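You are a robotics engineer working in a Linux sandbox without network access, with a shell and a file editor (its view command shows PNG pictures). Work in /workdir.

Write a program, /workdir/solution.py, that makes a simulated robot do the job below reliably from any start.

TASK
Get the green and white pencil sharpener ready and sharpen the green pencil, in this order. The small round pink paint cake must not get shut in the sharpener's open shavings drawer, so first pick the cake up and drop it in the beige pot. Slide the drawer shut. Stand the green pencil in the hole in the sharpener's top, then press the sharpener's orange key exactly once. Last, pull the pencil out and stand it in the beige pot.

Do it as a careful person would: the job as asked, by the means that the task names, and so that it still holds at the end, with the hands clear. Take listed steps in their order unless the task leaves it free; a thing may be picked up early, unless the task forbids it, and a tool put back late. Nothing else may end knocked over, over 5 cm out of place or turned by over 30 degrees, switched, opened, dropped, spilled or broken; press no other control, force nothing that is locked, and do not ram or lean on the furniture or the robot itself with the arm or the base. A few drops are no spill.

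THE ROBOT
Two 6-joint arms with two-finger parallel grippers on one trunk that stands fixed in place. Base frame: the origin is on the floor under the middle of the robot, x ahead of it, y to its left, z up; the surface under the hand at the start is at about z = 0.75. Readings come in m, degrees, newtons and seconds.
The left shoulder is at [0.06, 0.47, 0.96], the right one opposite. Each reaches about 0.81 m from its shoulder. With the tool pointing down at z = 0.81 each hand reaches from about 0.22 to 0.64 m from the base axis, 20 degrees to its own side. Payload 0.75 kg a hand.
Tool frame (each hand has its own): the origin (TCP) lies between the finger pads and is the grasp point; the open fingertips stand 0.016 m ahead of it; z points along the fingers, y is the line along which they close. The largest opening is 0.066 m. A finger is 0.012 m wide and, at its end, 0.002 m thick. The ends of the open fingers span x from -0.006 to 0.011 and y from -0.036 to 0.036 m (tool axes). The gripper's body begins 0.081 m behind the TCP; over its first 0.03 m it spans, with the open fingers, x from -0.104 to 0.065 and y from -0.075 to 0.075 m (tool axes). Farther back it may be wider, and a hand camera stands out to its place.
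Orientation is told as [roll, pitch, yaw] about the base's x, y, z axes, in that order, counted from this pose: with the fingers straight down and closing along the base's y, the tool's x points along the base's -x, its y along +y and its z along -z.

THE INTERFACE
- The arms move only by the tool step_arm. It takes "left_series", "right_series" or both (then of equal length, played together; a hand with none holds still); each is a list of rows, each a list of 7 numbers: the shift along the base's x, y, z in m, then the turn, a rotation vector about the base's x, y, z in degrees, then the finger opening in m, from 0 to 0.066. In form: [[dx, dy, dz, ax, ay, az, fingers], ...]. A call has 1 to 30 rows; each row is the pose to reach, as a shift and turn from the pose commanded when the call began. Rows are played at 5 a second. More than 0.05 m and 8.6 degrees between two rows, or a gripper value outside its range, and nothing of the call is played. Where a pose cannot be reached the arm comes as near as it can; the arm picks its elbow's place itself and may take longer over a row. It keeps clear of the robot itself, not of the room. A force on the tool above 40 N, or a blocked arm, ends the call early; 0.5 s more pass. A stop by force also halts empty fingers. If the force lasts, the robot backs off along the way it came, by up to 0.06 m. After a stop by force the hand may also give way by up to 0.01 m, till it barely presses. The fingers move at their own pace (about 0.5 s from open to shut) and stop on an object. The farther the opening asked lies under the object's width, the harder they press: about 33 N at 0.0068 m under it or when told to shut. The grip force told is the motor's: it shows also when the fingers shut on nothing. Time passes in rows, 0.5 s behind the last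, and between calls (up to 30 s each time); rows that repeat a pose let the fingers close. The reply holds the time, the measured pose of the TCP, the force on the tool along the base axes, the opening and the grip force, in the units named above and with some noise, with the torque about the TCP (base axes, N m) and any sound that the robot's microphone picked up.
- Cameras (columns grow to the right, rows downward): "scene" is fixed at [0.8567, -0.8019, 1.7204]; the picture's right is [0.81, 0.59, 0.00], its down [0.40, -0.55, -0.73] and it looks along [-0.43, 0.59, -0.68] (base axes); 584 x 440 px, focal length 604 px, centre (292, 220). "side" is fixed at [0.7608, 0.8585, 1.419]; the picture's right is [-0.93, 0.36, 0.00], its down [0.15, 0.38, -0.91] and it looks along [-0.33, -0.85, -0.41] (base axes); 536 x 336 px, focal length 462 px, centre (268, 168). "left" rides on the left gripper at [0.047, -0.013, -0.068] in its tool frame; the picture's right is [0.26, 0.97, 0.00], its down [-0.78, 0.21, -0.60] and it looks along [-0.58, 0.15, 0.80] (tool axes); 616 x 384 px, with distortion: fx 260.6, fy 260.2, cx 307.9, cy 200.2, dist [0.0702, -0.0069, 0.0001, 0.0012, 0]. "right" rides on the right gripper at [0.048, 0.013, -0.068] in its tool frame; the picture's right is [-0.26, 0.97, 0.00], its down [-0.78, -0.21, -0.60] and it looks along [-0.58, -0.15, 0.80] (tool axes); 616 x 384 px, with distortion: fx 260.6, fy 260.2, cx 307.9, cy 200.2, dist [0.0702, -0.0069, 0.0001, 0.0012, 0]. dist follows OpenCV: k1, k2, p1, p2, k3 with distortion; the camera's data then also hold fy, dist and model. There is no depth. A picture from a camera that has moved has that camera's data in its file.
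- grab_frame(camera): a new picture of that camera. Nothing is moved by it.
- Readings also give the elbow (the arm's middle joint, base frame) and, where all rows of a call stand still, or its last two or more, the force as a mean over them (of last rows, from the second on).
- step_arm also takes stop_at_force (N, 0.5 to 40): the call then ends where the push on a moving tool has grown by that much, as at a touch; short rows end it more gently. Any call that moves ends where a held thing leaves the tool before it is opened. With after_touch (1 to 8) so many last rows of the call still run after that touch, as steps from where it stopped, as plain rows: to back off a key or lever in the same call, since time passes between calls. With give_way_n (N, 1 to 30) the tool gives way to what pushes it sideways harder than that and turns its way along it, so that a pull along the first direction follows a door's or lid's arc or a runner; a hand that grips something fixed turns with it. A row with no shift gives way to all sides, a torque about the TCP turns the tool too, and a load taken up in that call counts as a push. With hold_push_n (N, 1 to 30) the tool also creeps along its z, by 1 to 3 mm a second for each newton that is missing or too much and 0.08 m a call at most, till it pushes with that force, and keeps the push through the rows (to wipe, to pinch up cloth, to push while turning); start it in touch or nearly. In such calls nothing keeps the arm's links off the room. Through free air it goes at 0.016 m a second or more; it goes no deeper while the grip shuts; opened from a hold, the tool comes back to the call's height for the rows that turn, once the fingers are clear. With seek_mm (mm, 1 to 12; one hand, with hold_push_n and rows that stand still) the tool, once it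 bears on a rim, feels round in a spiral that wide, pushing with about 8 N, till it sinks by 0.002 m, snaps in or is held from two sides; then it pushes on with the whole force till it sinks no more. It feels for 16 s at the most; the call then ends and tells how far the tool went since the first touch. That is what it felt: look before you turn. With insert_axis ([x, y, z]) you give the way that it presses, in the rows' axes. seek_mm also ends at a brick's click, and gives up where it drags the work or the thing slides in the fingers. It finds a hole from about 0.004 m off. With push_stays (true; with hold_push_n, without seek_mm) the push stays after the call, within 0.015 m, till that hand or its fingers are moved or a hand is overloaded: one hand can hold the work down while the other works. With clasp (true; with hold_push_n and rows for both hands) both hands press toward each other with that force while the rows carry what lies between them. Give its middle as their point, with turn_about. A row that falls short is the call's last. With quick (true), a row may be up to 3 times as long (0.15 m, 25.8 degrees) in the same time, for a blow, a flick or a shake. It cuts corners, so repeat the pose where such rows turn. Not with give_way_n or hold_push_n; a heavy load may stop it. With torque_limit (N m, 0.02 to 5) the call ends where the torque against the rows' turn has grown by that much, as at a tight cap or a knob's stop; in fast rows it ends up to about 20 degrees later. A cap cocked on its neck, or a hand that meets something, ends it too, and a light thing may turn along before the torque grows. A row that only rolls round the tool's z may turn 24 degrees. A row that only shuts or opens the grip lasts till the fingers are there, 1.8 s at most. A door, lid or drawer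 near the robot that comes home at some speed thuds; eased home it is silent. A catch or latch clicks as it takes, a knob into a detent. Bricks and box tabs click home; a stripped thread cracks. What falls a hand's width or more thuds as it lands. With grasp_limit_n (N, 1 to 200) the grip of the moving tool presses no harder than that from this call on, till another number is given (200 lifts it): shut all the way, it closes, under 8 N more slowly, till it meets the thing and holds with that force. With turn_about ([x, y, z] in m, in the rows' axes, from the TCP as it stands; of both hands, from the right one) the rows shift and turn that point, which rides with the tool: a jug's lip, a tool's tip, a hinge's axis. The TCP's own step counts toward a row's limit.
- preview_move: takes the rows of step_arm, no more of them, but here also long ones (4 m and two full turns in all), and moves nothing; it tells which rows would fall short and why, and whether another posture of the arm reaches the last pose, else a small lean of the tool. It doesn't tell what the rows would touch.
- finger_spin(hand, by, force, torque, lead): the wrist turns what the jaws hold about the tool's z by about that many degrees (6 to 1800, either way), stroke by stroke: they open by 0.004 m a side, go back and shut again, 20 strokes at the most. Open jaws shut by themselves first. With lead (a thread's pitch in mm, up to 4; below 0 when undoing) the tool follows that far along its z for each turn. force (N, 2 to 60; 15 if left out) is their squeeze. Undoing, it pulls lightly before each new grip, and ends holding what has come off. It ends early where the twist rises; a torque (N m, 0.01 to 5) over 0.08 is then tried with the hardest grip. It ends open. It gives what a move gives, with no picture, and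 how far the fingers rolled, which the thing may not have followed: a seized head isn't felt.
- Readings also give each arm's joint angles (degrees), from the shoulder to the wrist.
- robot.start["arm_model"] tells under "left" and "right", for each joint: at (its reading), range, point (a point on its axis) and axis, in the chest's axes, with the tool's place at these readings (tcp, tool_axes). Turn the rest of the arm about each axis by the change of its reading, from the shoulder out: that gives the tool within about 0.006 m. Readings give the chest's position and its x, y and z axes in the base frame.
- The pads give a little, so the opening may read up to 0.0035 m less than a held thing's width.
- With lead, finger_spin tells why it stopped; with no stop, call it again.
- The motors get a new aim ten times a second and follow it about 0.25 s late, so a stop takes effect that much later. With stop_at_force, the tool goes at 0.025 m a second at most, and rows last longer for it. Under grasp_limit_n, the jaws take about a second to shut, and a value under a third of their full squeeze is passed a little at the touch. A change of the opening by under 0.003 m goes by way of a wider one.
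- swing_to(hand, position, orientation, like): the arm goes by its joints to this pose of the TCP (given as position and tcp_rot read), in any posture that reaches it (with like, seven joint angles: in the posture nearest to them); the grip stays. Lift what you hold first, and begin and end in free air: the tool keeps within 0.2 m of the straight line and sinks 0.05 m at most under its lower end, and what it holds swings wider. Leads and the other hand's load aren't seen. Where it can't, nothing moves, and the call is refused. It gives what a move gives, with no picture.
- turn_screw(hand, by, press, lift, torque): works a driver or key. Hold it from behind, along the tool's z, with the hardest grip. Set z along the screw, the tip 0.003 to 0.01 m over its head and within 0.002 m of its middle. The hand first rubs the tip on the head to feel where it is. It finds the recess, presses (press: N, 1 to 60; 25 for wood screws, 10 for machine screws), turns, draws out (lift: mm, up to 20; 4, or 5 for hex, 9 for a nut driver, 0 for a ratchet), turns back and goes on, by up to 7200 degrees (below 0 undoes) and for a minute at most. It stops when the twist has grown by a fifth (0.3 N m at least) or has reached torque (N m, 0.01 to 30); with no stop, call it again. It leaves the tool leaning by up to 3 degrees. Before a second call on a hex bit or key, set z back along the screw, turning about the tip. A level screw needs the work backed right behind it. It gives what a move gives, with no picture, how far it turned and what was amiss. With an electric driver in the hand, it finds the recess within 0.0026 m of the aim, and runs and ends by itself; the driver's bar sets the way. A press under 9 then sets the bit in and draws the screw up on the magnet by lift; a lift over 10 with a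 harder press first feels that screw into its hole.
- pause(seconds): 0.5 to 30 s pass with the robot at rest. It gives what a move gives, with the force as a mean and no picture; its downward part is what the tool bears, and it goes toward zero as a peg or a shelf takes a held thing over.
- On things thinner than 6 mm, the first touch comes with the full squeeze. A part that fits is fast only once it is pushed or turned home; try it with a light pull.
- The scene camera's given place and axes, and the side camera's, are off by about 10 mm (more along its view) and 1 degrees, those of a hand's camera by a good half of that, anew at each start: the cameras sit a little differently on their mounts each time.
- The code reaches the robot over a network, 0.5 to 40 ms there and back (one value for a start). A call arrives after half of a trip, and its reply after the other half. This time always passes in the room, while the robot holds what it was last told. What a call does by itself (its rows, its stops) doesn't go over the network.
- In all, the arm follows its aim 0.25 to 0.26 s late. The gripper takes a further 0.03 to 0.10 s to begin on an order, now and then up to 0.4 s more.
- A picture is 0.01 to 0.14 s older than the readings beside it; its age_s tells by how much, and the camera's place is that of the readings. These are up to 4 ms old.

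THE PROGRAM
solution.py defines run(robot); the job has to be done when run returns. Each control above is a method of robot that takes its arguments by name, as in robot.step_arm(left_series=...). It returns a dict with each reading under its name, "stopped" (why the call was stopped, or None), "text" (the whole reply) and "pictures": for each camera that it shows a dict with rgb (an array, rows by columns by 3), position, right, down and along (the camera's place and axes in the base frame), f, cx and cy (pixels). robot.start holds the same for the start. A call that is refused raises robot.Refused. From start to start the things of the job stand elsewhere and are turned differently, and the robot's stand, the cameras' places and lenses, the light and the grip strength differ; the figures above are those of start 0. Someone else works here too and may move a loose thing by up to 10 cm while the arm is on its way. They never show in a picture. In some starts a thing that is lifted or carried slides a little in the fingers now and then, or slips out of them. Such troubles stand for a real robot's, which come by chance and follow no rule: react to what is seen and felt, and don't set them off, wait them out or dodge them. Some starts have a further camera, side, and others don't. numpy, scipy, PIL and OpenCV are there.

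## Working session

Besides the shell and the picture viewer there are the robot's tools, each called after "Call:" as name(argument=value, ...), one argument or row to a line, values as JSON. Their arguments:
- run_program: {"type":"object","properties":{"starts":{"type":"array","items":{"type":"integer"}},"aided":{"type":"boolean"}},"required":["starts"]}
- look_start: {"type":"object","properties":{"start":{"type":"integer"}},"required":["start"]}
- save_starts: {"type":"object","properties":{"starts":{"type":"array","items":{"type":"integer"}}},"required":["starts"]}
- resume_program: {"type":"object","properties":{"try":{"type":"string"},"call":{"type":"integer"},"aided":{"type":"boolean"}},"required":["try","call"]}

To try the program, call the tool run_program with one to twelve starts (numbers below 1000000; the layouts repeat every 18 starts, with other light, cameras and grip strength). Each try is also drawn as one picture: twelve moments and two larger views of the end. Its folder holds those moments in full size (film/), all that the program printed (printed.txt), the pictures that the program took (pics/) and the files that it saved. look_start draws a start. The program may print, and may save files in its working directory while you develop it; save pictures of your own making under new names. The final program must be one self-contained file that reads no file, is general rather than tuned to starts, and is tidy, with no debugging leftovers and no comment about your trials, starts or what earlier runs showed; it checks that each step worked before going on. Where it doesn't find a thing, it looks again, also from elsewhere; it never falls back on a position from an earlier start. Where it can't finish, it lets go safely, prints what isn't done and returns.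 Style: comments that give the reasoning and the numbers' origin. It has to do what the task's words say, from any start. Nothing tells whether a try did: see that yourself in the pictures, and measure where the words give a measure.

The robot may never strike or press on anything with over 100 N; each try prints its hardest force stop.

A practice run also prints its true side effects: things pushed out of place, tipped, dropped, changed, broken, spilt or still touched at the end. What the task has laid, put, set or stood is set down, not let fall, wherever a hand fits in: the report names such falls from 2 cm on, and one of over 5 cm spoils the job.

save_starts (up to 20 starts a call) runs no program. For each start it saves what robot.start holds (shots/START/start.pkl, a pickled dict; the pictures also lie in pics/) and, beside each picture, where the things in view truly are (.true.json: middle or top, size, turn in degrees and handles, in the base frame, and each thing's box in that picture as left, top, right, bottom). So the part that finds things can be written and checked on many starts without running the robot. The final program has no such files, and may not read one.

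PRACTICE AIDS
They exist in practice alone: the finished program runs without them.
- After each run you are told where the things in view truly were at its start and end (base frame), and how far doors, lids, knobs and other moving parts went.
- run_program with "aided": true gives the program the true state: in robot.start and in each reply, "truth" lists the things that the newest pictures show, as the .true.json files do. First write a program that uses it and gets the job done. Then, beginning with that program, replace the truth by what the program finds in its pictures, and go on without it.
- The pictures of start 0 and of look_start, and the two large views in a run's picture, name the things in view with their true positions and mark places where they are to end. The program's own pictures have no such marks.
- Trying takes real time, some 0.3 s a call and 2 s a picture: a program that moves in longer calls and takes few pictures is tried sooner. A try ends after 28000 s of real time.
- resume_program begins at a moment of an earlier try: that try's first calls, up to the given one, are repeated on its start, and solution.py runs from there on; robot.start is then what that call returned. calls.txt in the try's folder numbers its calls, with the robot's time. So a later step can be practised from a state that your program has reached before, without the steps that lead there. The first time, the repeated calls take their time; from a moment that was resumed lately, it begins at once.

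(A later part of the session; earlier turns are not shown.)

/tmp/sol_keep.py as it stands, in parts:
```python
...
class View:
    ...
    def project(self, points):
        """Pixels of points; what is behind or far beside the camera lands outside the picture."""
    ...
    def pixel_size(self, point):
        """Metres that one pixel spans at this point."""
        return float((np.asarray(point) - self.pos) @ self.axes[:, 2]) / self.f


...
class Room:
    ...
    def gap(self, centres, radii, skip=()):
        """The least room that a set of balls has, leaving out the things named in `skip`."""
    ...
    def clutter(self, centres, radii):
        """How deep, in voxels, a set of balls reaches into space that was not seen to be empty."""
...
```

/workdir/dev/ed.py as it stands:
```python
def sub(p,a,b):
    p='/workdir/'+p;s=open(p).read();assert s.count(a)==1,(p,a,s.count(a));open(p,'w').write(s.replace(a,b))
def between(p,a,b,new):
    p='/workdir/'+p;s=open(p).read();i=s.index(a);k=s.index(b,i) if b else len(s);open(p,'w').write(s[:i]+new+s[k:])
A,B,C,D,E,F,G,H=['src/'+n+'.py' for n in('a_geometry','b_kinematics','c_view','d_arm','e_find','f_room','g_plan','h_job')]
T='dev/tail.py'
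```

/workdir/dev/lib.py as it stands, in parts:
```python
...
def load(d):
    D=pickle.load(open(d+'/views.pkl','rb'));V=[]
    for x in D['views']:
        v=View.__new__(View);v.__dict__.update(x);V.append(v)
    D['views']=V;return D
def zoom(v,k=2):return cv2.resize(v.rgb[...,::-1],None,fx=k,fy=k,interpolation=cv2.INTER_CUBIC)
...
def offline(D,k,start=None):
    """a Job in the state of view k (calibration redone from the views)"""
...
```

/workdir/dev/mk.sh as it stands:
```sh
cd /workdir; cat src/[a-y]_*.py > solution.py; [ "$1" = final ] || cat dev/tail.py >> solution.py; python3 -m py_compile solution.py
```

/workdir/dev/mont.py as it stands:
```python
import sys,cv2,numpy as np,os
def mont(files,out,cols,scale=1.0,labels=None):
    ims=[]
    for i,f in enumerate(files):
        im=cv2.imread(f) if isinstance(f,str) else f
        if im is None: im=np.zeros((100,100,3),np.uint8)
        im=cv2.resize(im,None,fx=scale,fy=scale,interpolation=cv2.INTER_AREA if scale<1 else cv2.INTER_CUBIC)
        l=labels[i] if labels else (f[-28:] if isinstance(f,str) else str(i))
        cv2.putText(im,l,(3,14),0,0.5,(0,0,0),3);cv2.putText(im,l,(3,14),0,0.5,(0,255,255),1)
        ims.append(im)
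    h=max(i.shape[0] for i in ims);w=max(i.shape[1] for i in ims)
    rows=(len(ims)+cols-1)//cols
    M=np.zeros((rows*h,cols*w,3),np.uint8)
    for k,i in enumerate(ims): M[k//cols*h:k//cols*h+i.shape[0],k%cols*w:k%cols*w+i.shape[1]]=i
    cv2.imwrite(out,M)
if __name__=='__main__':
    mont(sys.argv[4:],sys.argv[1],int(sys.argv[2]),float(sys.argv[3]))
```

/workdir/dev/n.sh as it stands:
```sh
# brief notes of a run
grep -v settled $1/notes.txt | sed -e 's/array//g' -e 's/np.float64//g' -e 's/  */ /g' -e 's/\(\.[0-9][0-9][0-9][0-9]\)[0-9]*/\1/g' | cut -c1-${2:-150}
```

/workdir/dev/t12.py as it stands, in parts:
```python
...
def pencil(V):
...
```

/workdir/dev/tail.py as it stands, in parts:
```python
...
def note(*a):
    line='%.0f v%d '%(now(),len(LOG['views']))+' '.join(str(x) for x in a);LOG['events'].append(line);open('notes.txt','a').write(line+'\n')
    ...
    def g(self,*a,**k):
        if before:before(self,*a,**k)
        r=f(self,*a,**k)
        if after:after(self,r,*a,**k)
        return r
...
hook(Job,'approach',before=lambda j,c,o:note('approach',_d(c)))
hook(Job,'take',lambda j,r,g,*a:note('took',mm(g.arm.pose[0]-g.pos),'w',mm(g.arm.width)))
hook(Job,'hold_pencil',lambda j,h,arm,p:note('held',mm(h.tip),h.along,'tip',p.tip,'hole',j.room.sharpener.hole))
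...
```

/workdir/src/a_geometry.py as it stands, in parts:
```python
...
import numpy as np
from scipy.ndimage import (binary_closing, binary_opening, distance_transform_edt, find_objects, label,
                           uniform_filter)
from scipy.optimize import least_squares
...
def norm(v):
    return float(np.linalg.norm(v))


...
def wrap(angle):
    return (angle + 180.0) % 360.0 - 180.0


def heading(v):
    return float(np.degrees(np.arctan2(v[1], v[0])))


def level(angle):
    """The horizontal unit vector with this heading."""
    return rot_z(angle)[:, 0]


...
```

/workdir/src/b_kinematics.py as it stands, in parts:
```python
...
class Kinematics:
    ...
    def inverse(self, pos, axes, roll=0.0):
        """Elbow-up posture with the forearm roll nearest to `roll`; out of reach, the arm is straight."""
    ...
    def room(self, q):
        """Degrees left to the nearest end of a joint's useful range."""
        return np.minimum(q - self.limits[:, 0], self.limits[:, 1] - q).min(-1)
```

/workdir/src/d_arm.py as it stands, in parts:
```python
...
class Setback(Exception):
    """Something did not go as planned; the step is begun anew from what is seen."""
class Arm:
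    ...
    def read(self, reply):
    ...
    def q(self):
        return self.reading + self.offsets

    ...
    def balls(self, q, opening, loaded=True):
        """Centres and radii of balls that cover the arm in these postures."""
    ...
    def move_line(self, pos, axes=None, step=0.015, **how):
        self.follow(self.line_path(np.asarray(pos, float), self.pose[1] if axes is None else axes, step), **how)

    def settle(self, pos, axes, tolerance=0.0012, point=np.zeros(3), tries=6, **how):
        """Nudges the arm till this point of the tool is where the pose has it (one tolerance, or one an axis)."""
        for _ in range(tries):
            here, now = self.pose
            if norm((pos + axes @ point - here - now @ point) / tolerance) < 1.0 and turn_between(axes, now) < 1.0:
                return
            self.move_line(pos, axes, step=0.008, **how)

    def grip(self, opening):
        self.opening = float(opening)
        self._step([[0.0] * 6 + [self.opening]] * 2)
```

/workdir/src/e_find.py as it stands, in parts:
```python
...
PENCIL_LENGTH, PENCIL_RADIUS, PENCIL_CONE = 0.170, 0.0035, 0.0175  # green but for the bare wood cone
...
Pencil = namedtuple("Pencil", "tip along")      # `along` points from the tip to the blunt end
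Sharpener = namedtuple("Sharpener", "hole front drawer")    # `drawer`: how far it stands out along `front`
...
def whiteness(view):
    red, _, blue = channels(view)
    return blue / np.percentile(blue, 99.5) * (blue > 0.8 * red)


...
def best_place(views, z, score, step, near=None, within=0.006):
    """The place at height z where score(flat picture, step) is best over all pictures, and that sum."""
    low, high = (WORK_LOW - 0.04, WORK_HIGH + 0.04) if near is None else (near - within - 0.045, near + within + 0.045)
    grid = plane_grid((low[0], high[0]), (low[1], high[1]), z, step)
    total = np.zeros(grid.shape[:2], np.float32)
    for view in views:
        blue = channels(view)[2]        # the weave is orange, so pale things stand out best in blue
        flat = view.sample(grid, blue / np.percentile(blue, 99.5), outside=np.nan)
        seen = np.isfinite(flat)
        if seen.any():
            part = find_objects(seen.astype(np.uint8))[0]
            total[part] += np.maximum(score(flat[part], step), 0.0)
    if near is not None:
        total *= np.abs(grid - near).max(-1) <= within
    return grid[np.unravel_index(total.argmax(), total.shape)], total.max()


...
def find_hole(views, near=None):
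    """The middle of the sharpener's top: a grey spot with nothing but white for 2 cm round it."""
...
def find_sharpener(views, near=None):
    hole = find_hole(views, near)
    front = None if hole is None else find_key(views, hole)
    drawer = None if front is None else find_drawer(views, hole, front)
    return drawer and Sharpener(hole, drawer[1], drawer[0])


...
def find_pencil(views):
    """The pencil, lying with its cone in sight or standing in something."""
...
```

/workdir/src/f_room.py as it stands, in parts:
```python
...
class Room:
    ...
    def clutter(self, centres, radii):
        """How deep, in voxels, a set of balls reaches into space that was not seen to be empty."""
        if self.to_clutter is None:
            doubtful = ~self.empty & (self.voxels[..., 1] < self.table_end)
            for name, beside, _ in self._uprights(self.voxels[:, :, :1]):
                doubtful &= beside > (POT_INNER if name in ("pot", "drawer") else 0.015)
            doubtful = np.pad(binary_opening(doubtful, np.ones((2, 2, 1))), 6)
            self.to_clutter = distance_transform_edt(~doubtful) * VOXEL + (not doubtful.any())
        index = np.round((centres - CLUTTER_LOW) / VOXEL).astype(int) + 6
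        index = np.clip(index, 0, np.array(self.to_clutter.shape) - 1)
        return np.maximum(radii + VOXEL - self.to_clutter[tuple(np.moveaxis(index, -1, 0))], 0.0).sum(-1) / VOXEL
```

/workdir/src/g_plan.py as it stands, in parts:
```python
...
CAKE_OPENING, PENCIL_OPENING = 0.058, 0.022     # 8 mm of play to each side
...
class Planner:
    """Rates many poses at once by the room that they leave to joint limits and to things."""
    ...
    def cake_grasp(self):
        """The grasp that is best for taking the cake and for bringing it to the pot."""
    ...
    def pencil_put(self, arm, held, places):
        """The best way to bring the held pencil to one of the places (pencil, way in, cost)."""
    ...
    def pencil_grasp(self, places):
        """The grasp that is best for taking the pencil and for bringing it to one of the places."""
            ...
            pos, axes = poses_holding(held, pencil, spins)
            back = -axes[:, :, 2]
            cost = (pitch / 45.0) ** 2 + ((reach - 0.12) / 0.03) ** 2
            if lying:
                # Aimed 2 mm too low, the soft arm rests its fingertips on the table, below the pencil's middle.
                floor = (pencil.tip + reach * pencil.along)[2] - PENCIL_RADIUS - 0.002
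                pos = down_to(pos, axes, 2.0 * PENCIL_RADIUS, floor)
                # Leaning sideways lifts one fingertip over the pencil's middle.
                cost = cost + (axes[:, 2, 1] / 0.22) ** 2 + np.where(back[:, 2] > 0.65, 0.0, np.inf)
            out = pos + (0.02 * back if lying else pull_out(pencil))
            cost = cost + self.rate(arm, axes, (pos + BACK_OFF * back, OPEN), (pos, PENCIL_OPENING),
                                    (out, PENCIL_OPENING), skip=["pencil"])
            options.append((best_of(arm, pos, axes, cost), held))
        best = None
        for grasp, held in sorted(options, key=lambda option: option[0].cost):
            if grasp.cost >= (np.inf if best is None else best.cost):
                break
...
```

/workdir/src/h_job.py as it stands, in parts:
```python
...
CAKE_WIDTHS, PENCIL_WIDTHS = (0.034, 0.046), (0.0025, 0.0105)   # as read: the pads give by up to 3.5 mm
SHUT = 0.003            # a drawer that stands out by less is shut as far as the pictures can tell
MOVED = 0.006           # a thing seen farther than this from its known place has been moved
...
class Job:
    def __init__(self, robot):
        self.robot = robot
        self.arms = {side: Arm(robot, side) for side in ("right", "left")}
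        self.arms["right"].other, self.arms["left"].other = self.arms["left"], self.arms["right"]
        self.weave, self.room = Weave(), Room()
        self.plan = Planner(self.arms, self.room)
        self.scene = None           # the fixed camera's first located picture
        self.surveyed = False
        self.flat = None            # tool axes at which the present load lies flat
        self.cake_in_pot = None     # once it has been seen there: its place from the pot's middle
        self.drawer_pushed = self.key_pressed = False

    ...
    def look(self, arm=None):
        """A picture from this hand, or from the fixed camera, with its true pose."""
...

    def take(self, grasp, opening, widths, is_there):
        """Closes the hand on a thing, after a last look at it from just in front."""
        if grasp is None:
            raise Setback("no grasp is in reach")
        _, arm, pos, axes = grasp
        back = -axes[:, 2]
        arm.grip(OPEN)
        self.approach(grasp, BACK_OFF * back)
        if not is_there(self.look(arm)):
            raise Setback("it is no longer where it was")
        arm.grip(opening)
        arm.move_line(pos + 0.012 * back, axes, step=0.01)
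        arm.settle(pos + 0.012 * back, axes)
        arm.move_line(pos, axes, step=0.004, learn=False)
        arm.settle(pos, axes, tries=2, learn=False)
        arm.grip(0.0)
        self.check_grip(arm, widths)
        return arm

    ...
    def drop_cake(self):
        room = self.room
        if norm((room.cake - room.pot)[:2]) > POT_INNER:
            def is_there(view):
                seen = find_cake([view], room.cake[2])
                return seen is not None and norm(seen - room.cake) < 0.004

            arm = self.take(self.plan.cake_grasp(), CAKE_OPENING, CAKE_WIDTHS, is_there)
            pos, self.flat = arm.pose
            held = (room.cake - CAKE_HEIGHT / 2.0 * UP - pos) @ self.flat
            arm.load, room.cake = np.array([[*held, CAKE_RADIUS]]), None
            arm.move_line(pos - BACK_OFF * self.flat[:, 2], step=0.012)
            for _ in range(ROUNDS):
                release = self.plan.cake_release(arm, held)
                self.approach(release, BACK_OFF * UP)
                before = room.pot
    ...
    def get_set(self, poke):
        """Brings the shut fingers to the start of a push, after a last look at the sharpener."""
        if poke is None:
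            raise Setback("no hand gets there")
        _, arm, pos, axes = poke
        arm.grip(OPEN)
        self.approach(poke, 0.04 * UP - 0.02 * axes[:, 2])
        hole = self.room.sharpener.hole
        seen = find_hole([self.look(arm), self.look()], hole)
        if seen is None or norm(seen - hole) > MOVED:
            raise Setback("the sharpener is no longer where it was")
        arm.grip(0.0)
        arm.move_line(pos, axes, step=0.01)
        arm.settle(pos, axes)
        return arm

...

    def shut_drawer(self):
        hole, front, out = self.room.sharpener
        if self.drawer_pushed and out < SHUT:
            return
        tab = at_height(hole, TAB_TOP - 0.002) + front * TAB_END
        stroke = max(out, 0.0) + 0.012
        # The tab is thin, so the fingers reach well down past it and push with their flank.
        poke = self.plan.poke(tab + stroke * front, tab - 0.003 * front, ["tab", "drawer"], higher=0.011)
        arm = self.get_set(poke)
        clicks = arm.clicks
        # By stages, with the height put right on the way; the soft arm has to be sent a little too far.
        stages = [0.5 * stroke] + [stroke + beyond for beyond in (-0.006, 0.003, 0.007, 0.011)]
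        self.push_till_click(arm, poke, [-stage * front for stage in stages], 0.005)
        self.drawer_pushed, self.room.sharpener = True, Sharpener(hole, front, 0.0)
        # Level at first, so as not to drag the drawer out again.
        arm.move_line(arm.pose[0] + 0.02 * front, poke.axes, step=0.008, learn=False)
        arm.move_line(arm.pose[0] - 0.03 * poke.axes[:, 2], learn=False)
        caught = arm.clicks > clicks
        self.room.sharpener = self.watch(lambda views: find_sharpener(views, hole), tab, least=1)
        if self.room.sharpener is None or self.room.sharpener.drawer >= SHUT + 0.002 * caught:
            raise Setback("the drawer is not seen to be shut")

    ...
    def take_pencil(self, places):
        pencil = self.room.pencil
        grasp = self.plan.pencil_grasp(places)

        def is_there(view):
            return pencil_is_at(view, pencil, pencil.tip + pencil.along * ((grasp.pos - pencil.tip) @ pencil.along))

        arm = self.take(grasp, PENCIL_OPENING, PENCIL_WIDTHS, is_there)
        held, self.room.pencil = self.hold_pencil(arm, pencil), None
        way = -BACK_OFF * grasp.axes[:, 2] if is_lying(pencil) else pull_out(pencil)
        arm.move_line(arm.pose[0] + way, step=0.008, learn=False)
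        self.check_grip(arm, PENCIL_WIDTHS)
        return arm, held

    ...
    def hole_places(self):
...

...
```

View /tmp/a.png

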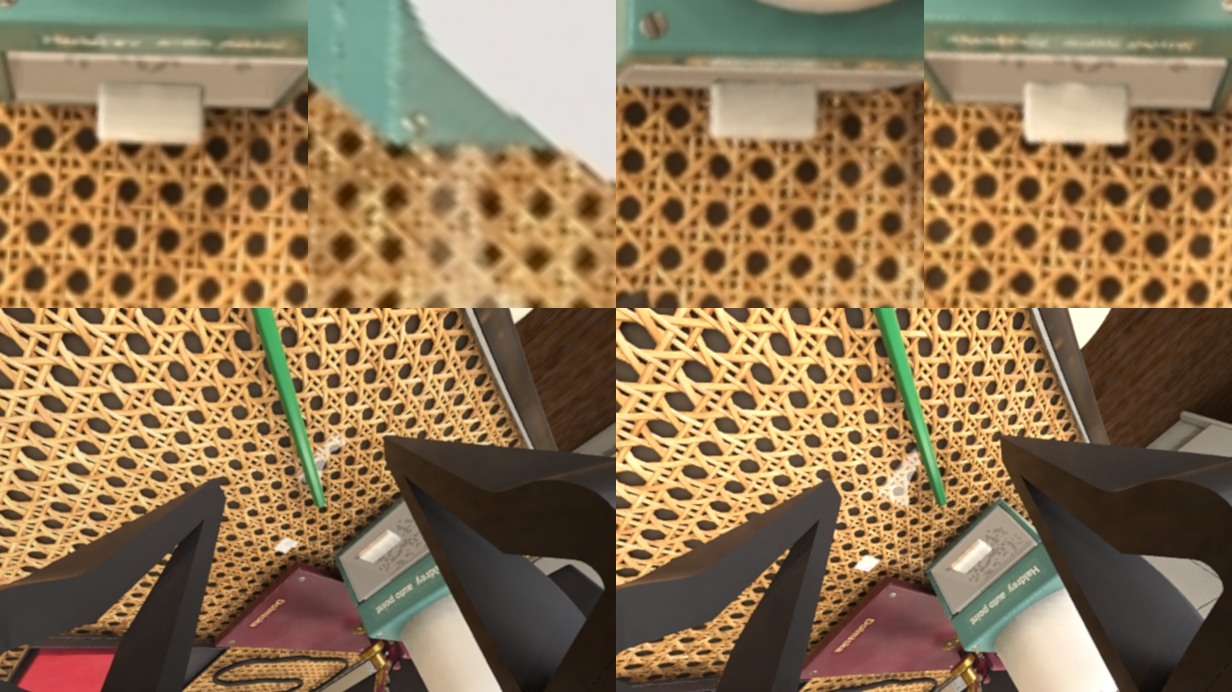

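```bash
cd /workdir && cat > dev/t34.py <<'E'
exec(open('/workdir/dev/lib.py').read())
D=load('runs/021_start103');V=D['views'];j=offline(D,18);r=j.room
r.pot=np.array([0.2643,-0.1084,0.85]);r.sharpener=Sharpener(np.array([0.6176,-0.0289,0.866]),level(181),0.);r.pencil=find_pencil(V[:12]);print(r.pencil,r.table_end,r.slab)
for s in('left','right'):
    P=Planner({s:j.arms[s]},r);g=P.pencil_grasp(j.hole_places());a=g.arm;q=a.kin.inverse(g.pos,g.axes)
    held=Pencil((r.pencil.tip-g.pos)@g.axes,r.pencil.along@g.axes);p=P.pencil_put(a,held,j.hole_places())[0];q2=a.kin.inverse(p.pos,p.axes)
    b=a.balls(q,0.022);b2=a.balls(q2,0.022)
    print(s,round(g.cost,1),'lean',np.degrees(np.arcsin(g.axes[2,1])).round(),held,q.round(),'gap',r.gap(*b,['pencil']).round(3),'cl',r.clutter(*b).round(1),'| put',round(p.cost,1),q2.round(),r.clutter(*b2).round(1))
r.clutter(*b);occ=(r.to_clutter[6:-6,6:-6,6:-6]<1e-6);top=(occ*np.arange(1,16)).max(2)
for i in range(12,50,2):print('%.2f '%(0.25+i*0.01)+''.join('%x'%t if t else '.' for t in top[i,45:90]))
E
python3 dev/t34.py
```

```text
Pencil(tip=array([0.3759, 0.0595, 0.7537]), along=array([ 0.8427, -0.5383,  0.0007])) 0.08560392434662763 0.185
left 8.7 lean 7.0 Pencil(tip=array([ 0.1363, -0.    , -0.0366]), along=array([-0.9397, -0.    ,  0.342 ])) [-52.  63.  45.  15.  56. -25.] gap 0.016 cl 6.0 | put 3.5 [-32.  64.  53.  40. -58. -37.] 6.1
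right 3.1 lean 14.0 Pencil(tip=array([ 0.1132,  0.0001, -0.0072]), along=array([-0.9848, -0.    ,  0.1736])) [ 52.  59.  51. -11.  56.  91.] gap 0.015 cl 0.8 | put 0.5 [ 43.  53.  77.  16. -51. -13.] 1.6
0.37 ................................ee...........
0.39 ................................ff...........
0.41 ................................ff...........
0.43 986.............................dd...........
0.45 677..........................................
0.47 e77..........................fff.............
0.49 77777...................ff...ffff............
0.51 77688998................ff...ffff............
0.53 45ee777......................efff............
0.55 22ee22233788864..............ffffe...........
0.57 .....123678aa86...............ffff...........
0.59 .....1246efffb8...............ffdd...........
0.61 .....12cdffffc8...............bbbb...........
0.63 ffff.1bccfffdcff.............fffff...........
0.65 fffffffffffffffff...........ffffff...........
0.67 fffffffffffffffff...........ffffff...........
0.69 fffffffffffffffffffffecfffffffffff...........
0.71 ffffffffffffffffffffffefffffffffff...........
0.73 ffffffffffffffffffffffffffffffffff...........
```

```bash
cd /workdir && python3 - <<'E'
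exec(open('/workdir/dev/ed.py').read())
sub(E,'''    return blue / np.percentile(blue, 99.5) * (blue > 0.8 * red)
''','''    blue, red = blue / np.percentile(blue, 99.5), red / np.percentile(red, 99.5)    # takes out the colour cast
    return blue * (blue > 0.78 * red)       # the weave has 0.5 to 0.7 of blue to one of red
''')
sub(E,'''        if seen.any():
            part''','''        if seen.any() and view.pos[2] > z + 0.04:       # seen edge-on, the plane shows nothing
            part''')
sub(F,'''            doubtful = np.pad(binary_opening(doubtful, np.ones((2, 2, 1))), 6)
''','''            doubtful = binary_opening(doubtful, np.ones((2, 2, 1)))
            # Things stand on the table, and jut out over their feet by 2 cm at most.
            doubtful = np.pad(doubtful & binary_dilation(doubtful[:, :, :1], np.ones((5, 5, 1))), 6)
''')
sub(A,'''from scipy.ndimage import (binary_closing, binary_opening, distance_transform_edt, find_objects, label,
                           uniform_filter)''','''from scipy.ndimage import (binary_closing, binary_dilation, binary_opening, distance_transform_edt, find_objects,
                           label, uniform_filter)''')
sub(G,'(axes[:, 2, 1] / 0.22) ** 2','(axes[:, 2, 1] / 0.17) ** 2')
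sub(H,'''        arm.settle(pos, axes, tries=2, learn=False)
        arm.grip(0.0)
''','''        # A finger that rests on the table holds a leaning hand up; nearly shut, the hand gets lower.
        for width in (widths[1] + 0.002, 0.0):
            arm.settle(pos, axes, tries=2, learn=False)
            arm.grip(width)
''')
sub(H,'''    def take(self, grasp, opening, widths, is_there):''','''    def insist(self, is_there, place):
        """Gives up if a last look misses a thing, unless a survey has already proved such a look wrong."""
        if not is_there and (self.missed_at is None or norm(place - self.missed_at) > MOVED):
            self.missed_at = place
            raise Setback("a thing is no longer where it was")
        self.missed_at = None

    def take(self, place, grasp, opening, widths, is_there):''')
sub(H,'''        if not is_there(self.look(arm)):
            raise Setback("it is no longer where it was")
''','''        self.insist(is_there(self.look(arm)), place)
''')
sub(H,'self.take(self.plan.cake_grasp(),','self.take(room.cake, self.plan.cake_grasp(),')
sub(H,'self.take(grasp, PENCIL_OPENING','self.take(pencil.tip + PENCIL_LENGTH * pencil.along, grasp, PENCIL_OPENING')
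between(H,'        seen = find_hole([self.look(arm), self.look()], hole)','        arm.grip(0.0)\n        arm.move_line(pos, axes, step=0.01)','''        self.insist(find_hole([self.look(arm), self.look()], hole) is not None, hole)
''')
sub(H,'''        self.surveyed = False
        self.flat''','''        self.surveyed = False
        self.missed_at = None       # where a last look before touching a thing did not find it
        self.flat''')
sub(T,"lambda j,r,g,*a:note('took'","lambda j,r,p,g,*a:note('took'")
E
sh dev/mk.sh; python3 dev/t34.py; cat > dev/t35.py <<'E'
exec(open('/workdir/dev/lib.py').read())
import re
from multiprocessing import Pool
def one(d):
    D=load(d);V=D['views'];s=find_sharpener([v for v in V[:12] if v.located]);o='%s %s'%(d[14:],s and '%.0f/%.1f'%(wrap(heading(s.front)-181),s.drawer*1e3))
    ev=D['events']
    for a,b in zip(ev,ev[1:]):
        if 'click' in a and (' sharpener ' in b or 'drawer is not' in b):
            t=find_sharpener(V[int(a.split()[1][1:]):int(b.split()[1][1:])],s.hole);o+=' %s'%(t and '%.1f'%(t.drawer*1e3))
    return o
print(' | '.join(Pool(4).map(one,[d for d in sorted(glob.glob('runs/01[5-8]_*')+glob.glob('runs/02*'))])))
E
python3 dev/t35.py
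```

```text
Pencil(tip=array([0.3759, 0.0595, 0.7537]), along=array([ 0.8427, -0.5383,  0.0007])) 0.08560392434662763 0.185
left 0.9 lean -0.0 Pencil(tip=array([ 0.1219, -0.    , -0.0321]), along=array([-0.9397, -0.    ,  0.342 ])) [-50.  56.  57.   8.  47. -22.] gap 0.017 cl 0.0 | put 0.4 [-40.  61.  64.   6. -55.  -5.] 0.0
right 2.5 lean 14.0 Pencil(tip=array([ 0.1132,  0.0001, -0.0072]), along=array([-0.9848, -0.    ,  0.1736])) [ 52.  59.  51. -11.  56.  91.] gap 0.015 cl 0.0 | put 0.3 [ 46.  54.  74.  29. -53. -23.] 0.0
0.37 .............................................
0.39 .............................................
0.41 .............................................
0.43 986..........................................
0.45 677..........................................
0.47 e77..........................................
0.49 77777........................................
0.51 77688........................................
0.53 45ee777......................................
0.55 22ee22233788864..............................
0.57 .....123678aa86..............................
0.59 .....1246efffb8..............................
0.61 .....12cdffffc8..............................
0.63 ...f.1bccfffdcff.............................
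0.65 ...ffffffffffffff............................
0.67 ...ffffffffffffff............................
0.69 ...ffffffffffffffffffecfffff.................
0.71 ...fffffffffffffffffffefffff.................
0.73 ...fffffffffffffffffffffffff.................
36 0/56.0 0.0 | 37 1/55.5 -0.5 | 38 0/55.5 1.0 | 40 1/55.5 1.0 | 41 1/54.0 -2.0 | 42 1/55.5 1.0 | 44 1/55.0 -0.5 | 45 1/55.0 -0.5 | 47 1/54.0 -1.0 | 49 0/55.0 0.0 | 50 1/55.0 0.0 | 51 1/55.5 -1.0 | 52 1/55.5 1.0 | 53 1/55.0 0.0 | 67 1/57.0 2.5 | 62 0/56.0 1.0 | 100 0/55.5 1.0 | 101 1/55.0 2.0 | 102 1/56.0 1.5 | 103 0/56.5 0.5 | 104 1/56.0 0.5 | 105 1/56.5 1.5 | 106 1/55.5 3.5 | 107 1/55.5 | 108 0/56.0 2.0 | 109 1/56.5 0.5 | 110 1/56.0 1.5 | 111 0/55.5 0.0
```

```bash
cd /workdir && python3 - <<'E'
exec(open('/workdir/dev/ed.py').read())
sub(H,'''    def shut_drawer(self):
        hole, front, out = self.room.sharpener
        if self.drawer_pushed and out < SHUT:
            return
''','''    def drawer_is_shut(self):
        """The pictures are good to 3 mm; once the catch has clicked they only have to rule out a rebound."""
        return self.drawer_pushed and self.room.sharpener.drawer < (0.006 if self.drawer_caught else 0.003)

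    def shut_drawer(self):
        if self.drawer_is_shut():
            return
        hole, front, out = self.room.sharpener
''')
sub(H,'''        caught = arm.clicks > clicks
''','''        self.drawer_caught |= arm.clicks > clicks
''')
sub(H,'self.room.sharpener.drawer >= SHUT + 0.002 * caught:','not self.drawer_is_shut():')
sub(H,'self.drawer_pushed = self.key_pressed = False','self.drawer_pushed = self.drawer_caught = self.key_pressed = False')
between(H,'SHUT = 0.003','MOVED =','')
E
sh dev/mk.sh; grep -n "SHUT" src/*
```

```text
(no output)
```

Call:
run_program(
  starts=[107,103,100],
)

```text
start 107: the program ran to its end; ended at 607 s after 293 calls; force stops 0; side effects: none; picture: runs/022_start107/film.png
truly, at the start (base frame, m): rose paint cake middle [0.485, 0.086, 0.756], turned 69.0 degrees; brush pot middle [0.259, -0.208, 0.8], turned -107.0 degrees; shavings drawer middle [0.54, -0.022, 0.772], slid to 0.054 (shut 0.0, open 0.055); coloured pencil middle [0.403, 0.011, 0.753], turned 124.0 degrees; sharpener hole top [0.614, -0.02, 0.823], turned -89.0 degrees; sharpener key middle [0.586, -0.021, 0.867], slid to -0.0 (shut 0.0, open 0.003); eraser middle [0.3, 0.05, 0.756], turned -90.0 degrees; ink pad middle [0.449, -0.265, 0.756], turned -90.0 degrees; electric pencil sharpener middle [0.614, -0.02, 0.808], turned -89.0 degrees; rubber stamp middle [0.45, -0.36, 0.789], turned -78.0 degrees; ink pad lid middle [0.521, -0.265, 0.753], turned to 180.0 degrees (shut 0.0, open 180.0); embosser lever middle [0.649, -0.14, 0.846], turned to -24.0 degrees (shut -24.0, open 1.0); card embosser middle [0.65, -0.14, 0.775], turned -90.0 degrees
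truly, at the end (base frame, m): rose paint cake middle [0.259, -0.2, 0.776], turned -167.0 degrees; brush pot middle [0.259, -0.208, 0.8], turned -106.0 degrees; shavings drawer middle [0.54, -0.022, 0.772], slid to 0.054 (shut 0.0, open 0.055); coloured pencil middle [0.403, 0.011, 0.753], turned 124.0 degrees; sharpener hole top [0.614, -0.02, 0.823], turned -89.0 degrees; sharpener key middle [0.586, -0.021, 0.867], slid to -0.0 (shut 0.0, open 0.003); rubber stamp middle [0.45, -0.36, 0.789], turned -78.0 degrees; ink pad middle [0.449, -0.265, 0.756], turned -90.0 degrees; dryer switch middle [0.59, -0.45, 0.805], slid to 0.0 (shut 0.0, open 0.01); craft dryer middle [0.555, -0.45, 0.776], turned 180.0 degrees; blank watercolour card middle [0.51, -0.553, 0.75], turned -83.0 degrees; ink pad lid middle [0.521, -0.265, 0.753], turned to 180.0 degrees (shut 0.0, open 180.0)
truly, parts that move: shavings drawer slides from 0 (shut) to 55 (open) mm: 54 at the start, 54 to 54 on the way, 54 at the end; sharpener key slides from 0 (shut) to 3 (open) mm: -0 at the start, -0 to -0 on the way, -0 at the end; ink pad lid turns from 0 (shut) to 180 (open) degrees: 180 at the start, 180 to 180 on the way, 180 at the end; embosser lever turns from -24 (shut) to 1 (open) degrees: -24 at the start, -24 to -24 on the way, -24 at the end; dryer switch slides from 0 (shut) to 10 (open) mm: 0 at the start, 0 to 0 on the way, 0 at the end
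setback: a thing is no longer where it was
setback: the cake is not to be seen in the pot
setback: not found: cake
setback: not found: cake
not done: drop the cake in the pot; shut the drawer; stand the pencil in the hole; press the key; stand the pencil in the pot

start 103: the program ran to its end; ended at 533 s after 241 calls; force stops 0; side effects: none; picture: runs/022_start103/film.png
truly, at the start (base frame, m): rose paint cake middle [0.47, -0.056, 0.756], turned -167.0 degrees; brush pot middle [0.259, -0.101, 0.8], turned 26.0 degrees; shavings drawer middle [0.54, -0.021, 0.772], slid to 0.0541 (shut 0.0, open 0.055); coloured pencil middle [0.441, 0.023, 0.753], turned 147.0 degrees; sharpener hole top [0.613, -0.02, 0.823], turned -89.0 degrees; sharpener key middle [0.585, -0.02, 0.867], slid to -0.0 (shut 0.0, open 0.003); eraser middle [0.3, 0.05, 0.756], turned -90.0 degrees; electric pencil sharpener middle [0.613, -0.02, 0.808], turned -89.0 degrees; ink pad middle [0.449, -0.265, 0.756], turned -90.0 degrees; rubber stamp middle [0.45, -0.36, 0.789], turned -78.0 degrees; embosser lever middle [0.649, -0.14, 0.846], turned to -24.0 degrees (shut -24.0, open 1.0); ink pad lid middle [0.521, -0.265, 0.753], turned to 180.0 degrees (shut 0.0, open 180.0)
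truly, at the end (base frame, m): rose paint cake middle [0.263, -0.1, 0.762], turned -155.0 degrees; brush pot middle [0.259, -0.101, 0.8], turned 26.0 degrees; shavings drawer middle [0.594, -0.02, 0.772], slid to 0.0 (shut 0.0, open 0.055); coloured pencil middle [0.267, -0.09, 0.826], turned -126.0 degrees; sharpener hole top [0.613, -0.02, 0.823], turned -89.0 degrees; sharpener key middle [0.585, -0.02, 0.867], slid to -0.0 (shut 0.0, open 0.003); rubber stamp middle [0.45, -0.36, 0.789], turned -78.0 degrees; ink pad middle [0.449, -0.265, 0.756], turned -90.0 degrees; dryer switch middle [0.59, -0.45, 0.805], slid to 0.0 (shut 0.0, open 0.01); craft dryer middle [0.555, -0.45, 0.776], turned 180.0 degrees; blank watercolour card middle [0.51, -0.553, 0.75], turned -83.0 degrees; ink pad lid middle [0.521, -0.265, 0.753], turned to 180.0 degrees (shut 0.0, open 180.0)
truly, parts that move: shavings drawer slides from 0 (shut) to 55 (open) mm: 54.1 at the start, 0 to 54.1 on the way, 0 at the end; sharpener key slides from 0 (shut) to 3 (open) mm: -0 at the start, -0 to 3 on the way, -0 at the end; embosser lever turns from -24 (shut) to 1 (open) degrees: -24 at the start, -24 to -24 on the way, -24 at the end; ink pad lid turns from 0 (shut) to 180 (open) degrees: 180 at the start, 180 to 180 on the way, 180 at the end; dryer switch slides from 0 (shut) to 10 (open) mm: 0 at the start, 0 to 0 on the way, 0 at the end
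setback: a thing is no longer where it was
done

start 100: the program ran to its end; ended at 414 s after 191 calls; force stops 0; side effects: none; picture: runs/022_start100/film.png
truly, at the start (base frame, m): rose paint cake middle [0.615, 0.133, 0.756], turned 156.0 degrees; brush pot middle [0.248, -0.059, 0.8], turned 112.0 degrees; shavings drawer middle [0.54, 0.028, 0.772], slid to 0.054 (shut 0.0, open 0.055); coloured pencil middle [0.39, -0.015, 0.753], turned 96.0 degrees; sharpener hole top [0.614, 0.03, 0.823], turned -89.0 degrees; sharpener key middle [0.586, 0.029, 0.867], slid to -0.0 (shut 0.0, open 0.003); eraser middle [0.3, 0.1, 0.756], turned -90.0 degrees; ink pad middle [0.449, -0.215, 0.756], turned -90.0 degrees; rubber stamp middle [0.45, -0.31, 0.789], turned -78.0 degrees; ink pad lid middle [0.521, -0.215, 0.753], turned to 180.0 degrees (shut 0.0, open 180.0); embosser lever middle [0.649, -0.09, 0.846], turned to -24.0 degrees (shut -24.0, open 1.0); electric pencil sharpener middle [0.614, 0.03, 0.808], turned -89.0 degrees; card embosser middle [0.65, -0.09, 0.775], turned -90.0 degrees; dryer switch middle [0.59, -0.4, 0.805], slid to 0.0 (shut 0.0, open 0.01); craft dryer middle [0.555, -0.4, 0.776], turned 180.0 degrees
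truly, at the end (base frame, m): rose paint cake middle [0.246, -0.054, 0.762], turned 95.0 degrees; brush pot middle [0.247, -0.058, 0.8], turned 111.0 degrees; shavings drawer middle [0.594, 0.029, 0.772], slid to 0.0 (shut 0.0, open 0.055); coloured pencil middle [0.235, -0.05, 0.826], turned -42.0 degrees; sharpener hole top [0.614, 0.03, 0.823], turned -88.0 degrees; sharpener key middle [0.586, 0.029, 0.867], slid to -0.0 (shut 0.0, open 0.003); rubber stamp middle [0.45, -0.31, 0.789], turned -78.0 degrees; dryer switch middle [0.59, -0.4, 0.805], slid to 0.0 (shut 0.0, open 0.01); blank watercolour card middle [0.51, -0.503, 0.75], turned -83.0 degrees; craft dryer middle [0.555, -0.4, 0.776], turned 180.0 degrees; ink pad middle [0.449, -0.215, 0.756], turned -90.0 degrees; blank watercolour card middle [0.498, -0.625, 0.75], turned -93.0 degrees
truly, parts that move: shavings drawer slides from 0 (shut) to 55 (open) mm: 54 at the start, -0 to 54 on the way, 0 at the end; sharpener key slides from 0 (shut) to 3 (open) mm: -0 at the start, -0 to 3 on the way, -0 at the end; ink pad lid turns from 0 (shut) to 180 (open) degrees: 180 at the start, 180 to 180 on the way, 180 at the end; embosser lever turns from -24 (shut) to 1 (open) degrees: -24 at the start, -24 to -24 on the way, -24 at the end; dryer switch slides from 0 (shut) to 10 (open) mm: 0 at the start, 0 to 0 on the way, 0 at the end
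done
```

```bash
cd /workdir && sh dev/n.sh runs/022_start107 130 | sed -n 5,14p; sh dev/n.sh runs/022_start103 400 | sed -e 's/Sharpener(hole=[^P]*//' | grep  "survey\|SETB" | cut -c1-180; python3 - <<'E'
exec(open('/workdir/dev/lib.py').read())
D=load('runs/022_start107');V=D['views'];p=np.array([0.26,-0.2028,0.85])
ks=[k for k,v in enumerate(V) if v.cam!='scene' and norm((v.pos-p)[:2])<0.05];print(ks)
def crop(v,h):
    uv=v.project(h).astype(int);im=zoom(v,1);s=max(int(0.05/v.pixel_size(h)),20)
    M=np.array([[1,0,s-uv[0]],[0,1,s-uv[1]]],np.float32);return cv2.resize(cv2.warpAffine(im,M,(2*s,2*s)),(300,300),interpolation=cv2.INTER_CUBIC)
k=[int(e.split()[1][1:]) for e in D['events'] if 'not to be seen' in e][0]-1;print(k,V[k].pos)
cv2.imwrite('/tmp/a.png',np.hstack([crop(V[a],p) for a in [k]+ks[-3:]]))
E
```

```text
97 v13 SETBACK a thing is no longer where it was
176 v25 survey cake [0.5666 0.0773 0.7608] pot [ 0.2606 -0.2021 0.85 ] Sharpener(hole=([ 0.6143, -0.0166, 0.866 ]), front=([-0.999
176 v25 >> drop_cake
182 v25 approach ('l c4.3 t30 h-29', ([0.5614, 0.0803, 0.7677]))
211 v26 took [-0.5 -0.1 -0.6] w 40.2
213 v26 approach ('l c1.7 t45 h-80', ([ 0.2592, -0.1921, 0.8694]))
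223 v27 pot True [ 0.2606 -0.2021 0.85 ]
241 v28 SETBACK the cake is not to be seen in the pot
419 v59 SETBACK not found: cake
598 v90 SETBACK not found: cake
85 v12 survey cake [ 0.4744 -0.0642 0.7607] pot [ 0.2643 -0.1084 0.85 ] Pencil(tip=([0.3753, 0.0598, 0.7537]), along=([ 0.8424, -0.5388, 0.0006]))
183 v20 SETBACK a thing is no longer where it was
263 v32 survey cake None pot [ 0.2636 -0.1084 0.85 ] Pencil(tip=([0.3761, 0.0592, 0.7538]), along=([ 0.843 , -0.538 , 0.0002]))
[1, 2, 14, 15, 27, 29, 30, 40, 42, 44, 46, 48, 50, 52, 53, 54, 56, 58, 60, 61, 71, 73, 75, 77, 79, 81, 83, 84, 85, 87, 89]
27 [ 0.2686 -0.2029  1.0583]
```

View /tmp/a.png

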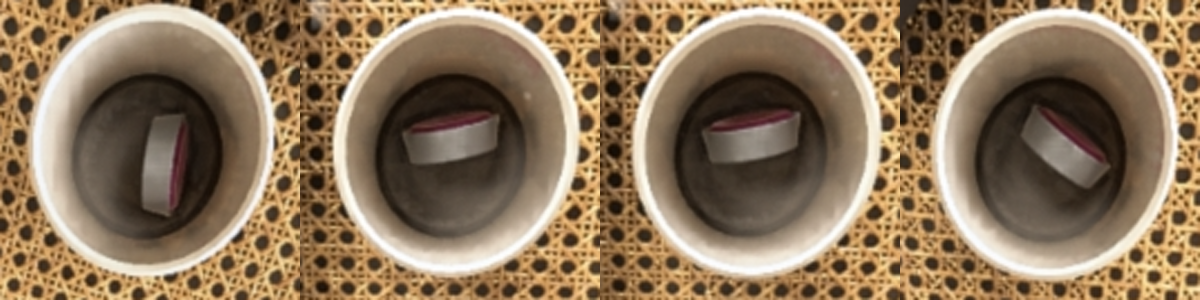

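```bash
cd /workdir; ls; wc -l src/*; cat dev/mk.sh; cat dev/ed.py; cat dev/lib.py
```

```text
__pycache__
dev
pics
runs
shots
solution.py
src
start0
   85 src/a_geometry.py
   69 src/b_kinematics.py
  222 src/c_view.py
  220 src/d_arm.py
  382 src/e_find.py
   79 src/f_room.py
  239 src/g_plan.py
  498 src/h_job.py
 1794 total
cd /workdir; cat src/[a-y]_*.py > solution.py; [ "$1" = final ] || cat dev/tail.py >> solution.py; python3 -m py_compile solution.py
def sub(p,a,b):
    p='/workdir/'+p;s=open(p).read();assert s.count(a)==1,(p,a,s.count(a));open(p,'w').write(s.replace(a,b))
def between(p,a,b,new):
    p='/workdir/'+p;s=open(p).read();i=s.index(a);k=s.index(b,i) if b else len(s);open(p,'w').write(s[:i]+new+s[k:])
A,B,C,D,E,F,G,H=['src/'+n+'.py' for n in('a_geometry','b_kinematics','c_view','d_arm','e_find','f_room','g_plan','h_job')]
T='dev/tail.py'
import pickle,sys,glob,json,os,time
sys.path.insert(0,'/workdir/dev')
from mont import mont
for f in sorted(glob.glob('/workdir/src/[a-y]_*.py')):exec(compile(open(f).read(),f,'exec'))
np.set_printoptions(precision=4,suppress=True,linewidth=200)
def load(d):
    D=pickle.load(open(d+'/views.pkl','rb'));V=[]
    for x in D['views']:
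        v=View.__new__(View);v.__dict__.update(x);V.append(v)
    D['views']=V;return D
def zoom(v,k=2):return cv2.resize(v.rgb[...,::-1],None,fx=k,fy=k,interpolation=cv2.INTER_CUBIC)
def draw(im,v,P,k=2,col=(0,255,0),closed=False):
    P=np.array(P,float)
    if closed:P=np.vstack([P,P[:1]])
    P=np.vstack([np.linspace(a,b,8) for a,b in zip(P,P[1:])])
    uv=(v.project(P)+0.5)*k-0.5
    cv2.polylines(im,[np.round(np.clip(uv,-1e4,1e4)*16).astype(np.int32)],False,col,1,cv2.LINE_AA,4)
def box(im,v,p,R,lo,hi,k=2,col=(0,255,0)):
    import itertools
    C=np.array(list(itertools.product(*zip(lo,hi))))@R.T+p
    for a,b in((0,1),(2,3),(4,5),(6,7),(0,2),(1,3),(4,6),(5,7),(0,4),(1,5),(2,6),(3,7)):draw(im,v,[C[a],C[b]],k,col)
def circle(c,r,n=40):
    a=np.linspace(0,2*np.pi,n);return np.array(c)+r*np.column_stack([np.cos(a),np.sin(a),0*a])

def pic(f):
    j=json.load(open(f[:-4]+'.json'));j=j.get('camera',j);v=View(dict(j,rgb=cv2.imread(f)[...,::-1]));v.cam=f[:-4].split('_')[-1];v.name=os.path.basename(f)[:-4];return v

class Fake:
    def __init__(s,start):s.start=start
def offline(D,k,start=None):
    """a Job in the state of view k (calibration redone from the views)"""
    st=dict(D['start']);sn=pickle.load(open('/workdir/shots/0/start.pkl','rb'));st['pictures']=sn['pictures']
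    j=Job(Fake(st));j.weave.origin=D['weave']
    for v in D['views'][:k+1]:
        if v.located:
            j.room.carve(j.weave,v)
            if v.cam!='scene':
                a=j.arms[v.cam];a.shots.append((*v.taken,v.pos,v.axes));a.camera_in_tool=v.taken[1:];a.last=v
    for s,a in j.arms.items():
        a.shots.pop();a.calibrate(a.last);a.reading=D['views'][k].q[s]-a.offsets
    return j
def sheet(V,ks,cols=3,k=0.66,mark=None):
    ims=[]
    for a in ks:
        v=V[a];im=zoom(v,1)
        if mark:mark(im,v)
        im=cv2.resize(im,(int(616*k),int(384*k)),interpolation=cv2.INTER_AREA);cv2.putText(im,'%d %s'%(a,v.cam),(4,14),0,0.5,(0,255,255),1);ims.append(im)
    while len(ims)%cols:ims.append(ims[0]*0)
    cv2.imwrite('/tmp/a.png',np.vstack([np.hstack(ims[i:i+cols]) for i in range(0,len(ims),cols)]))
```

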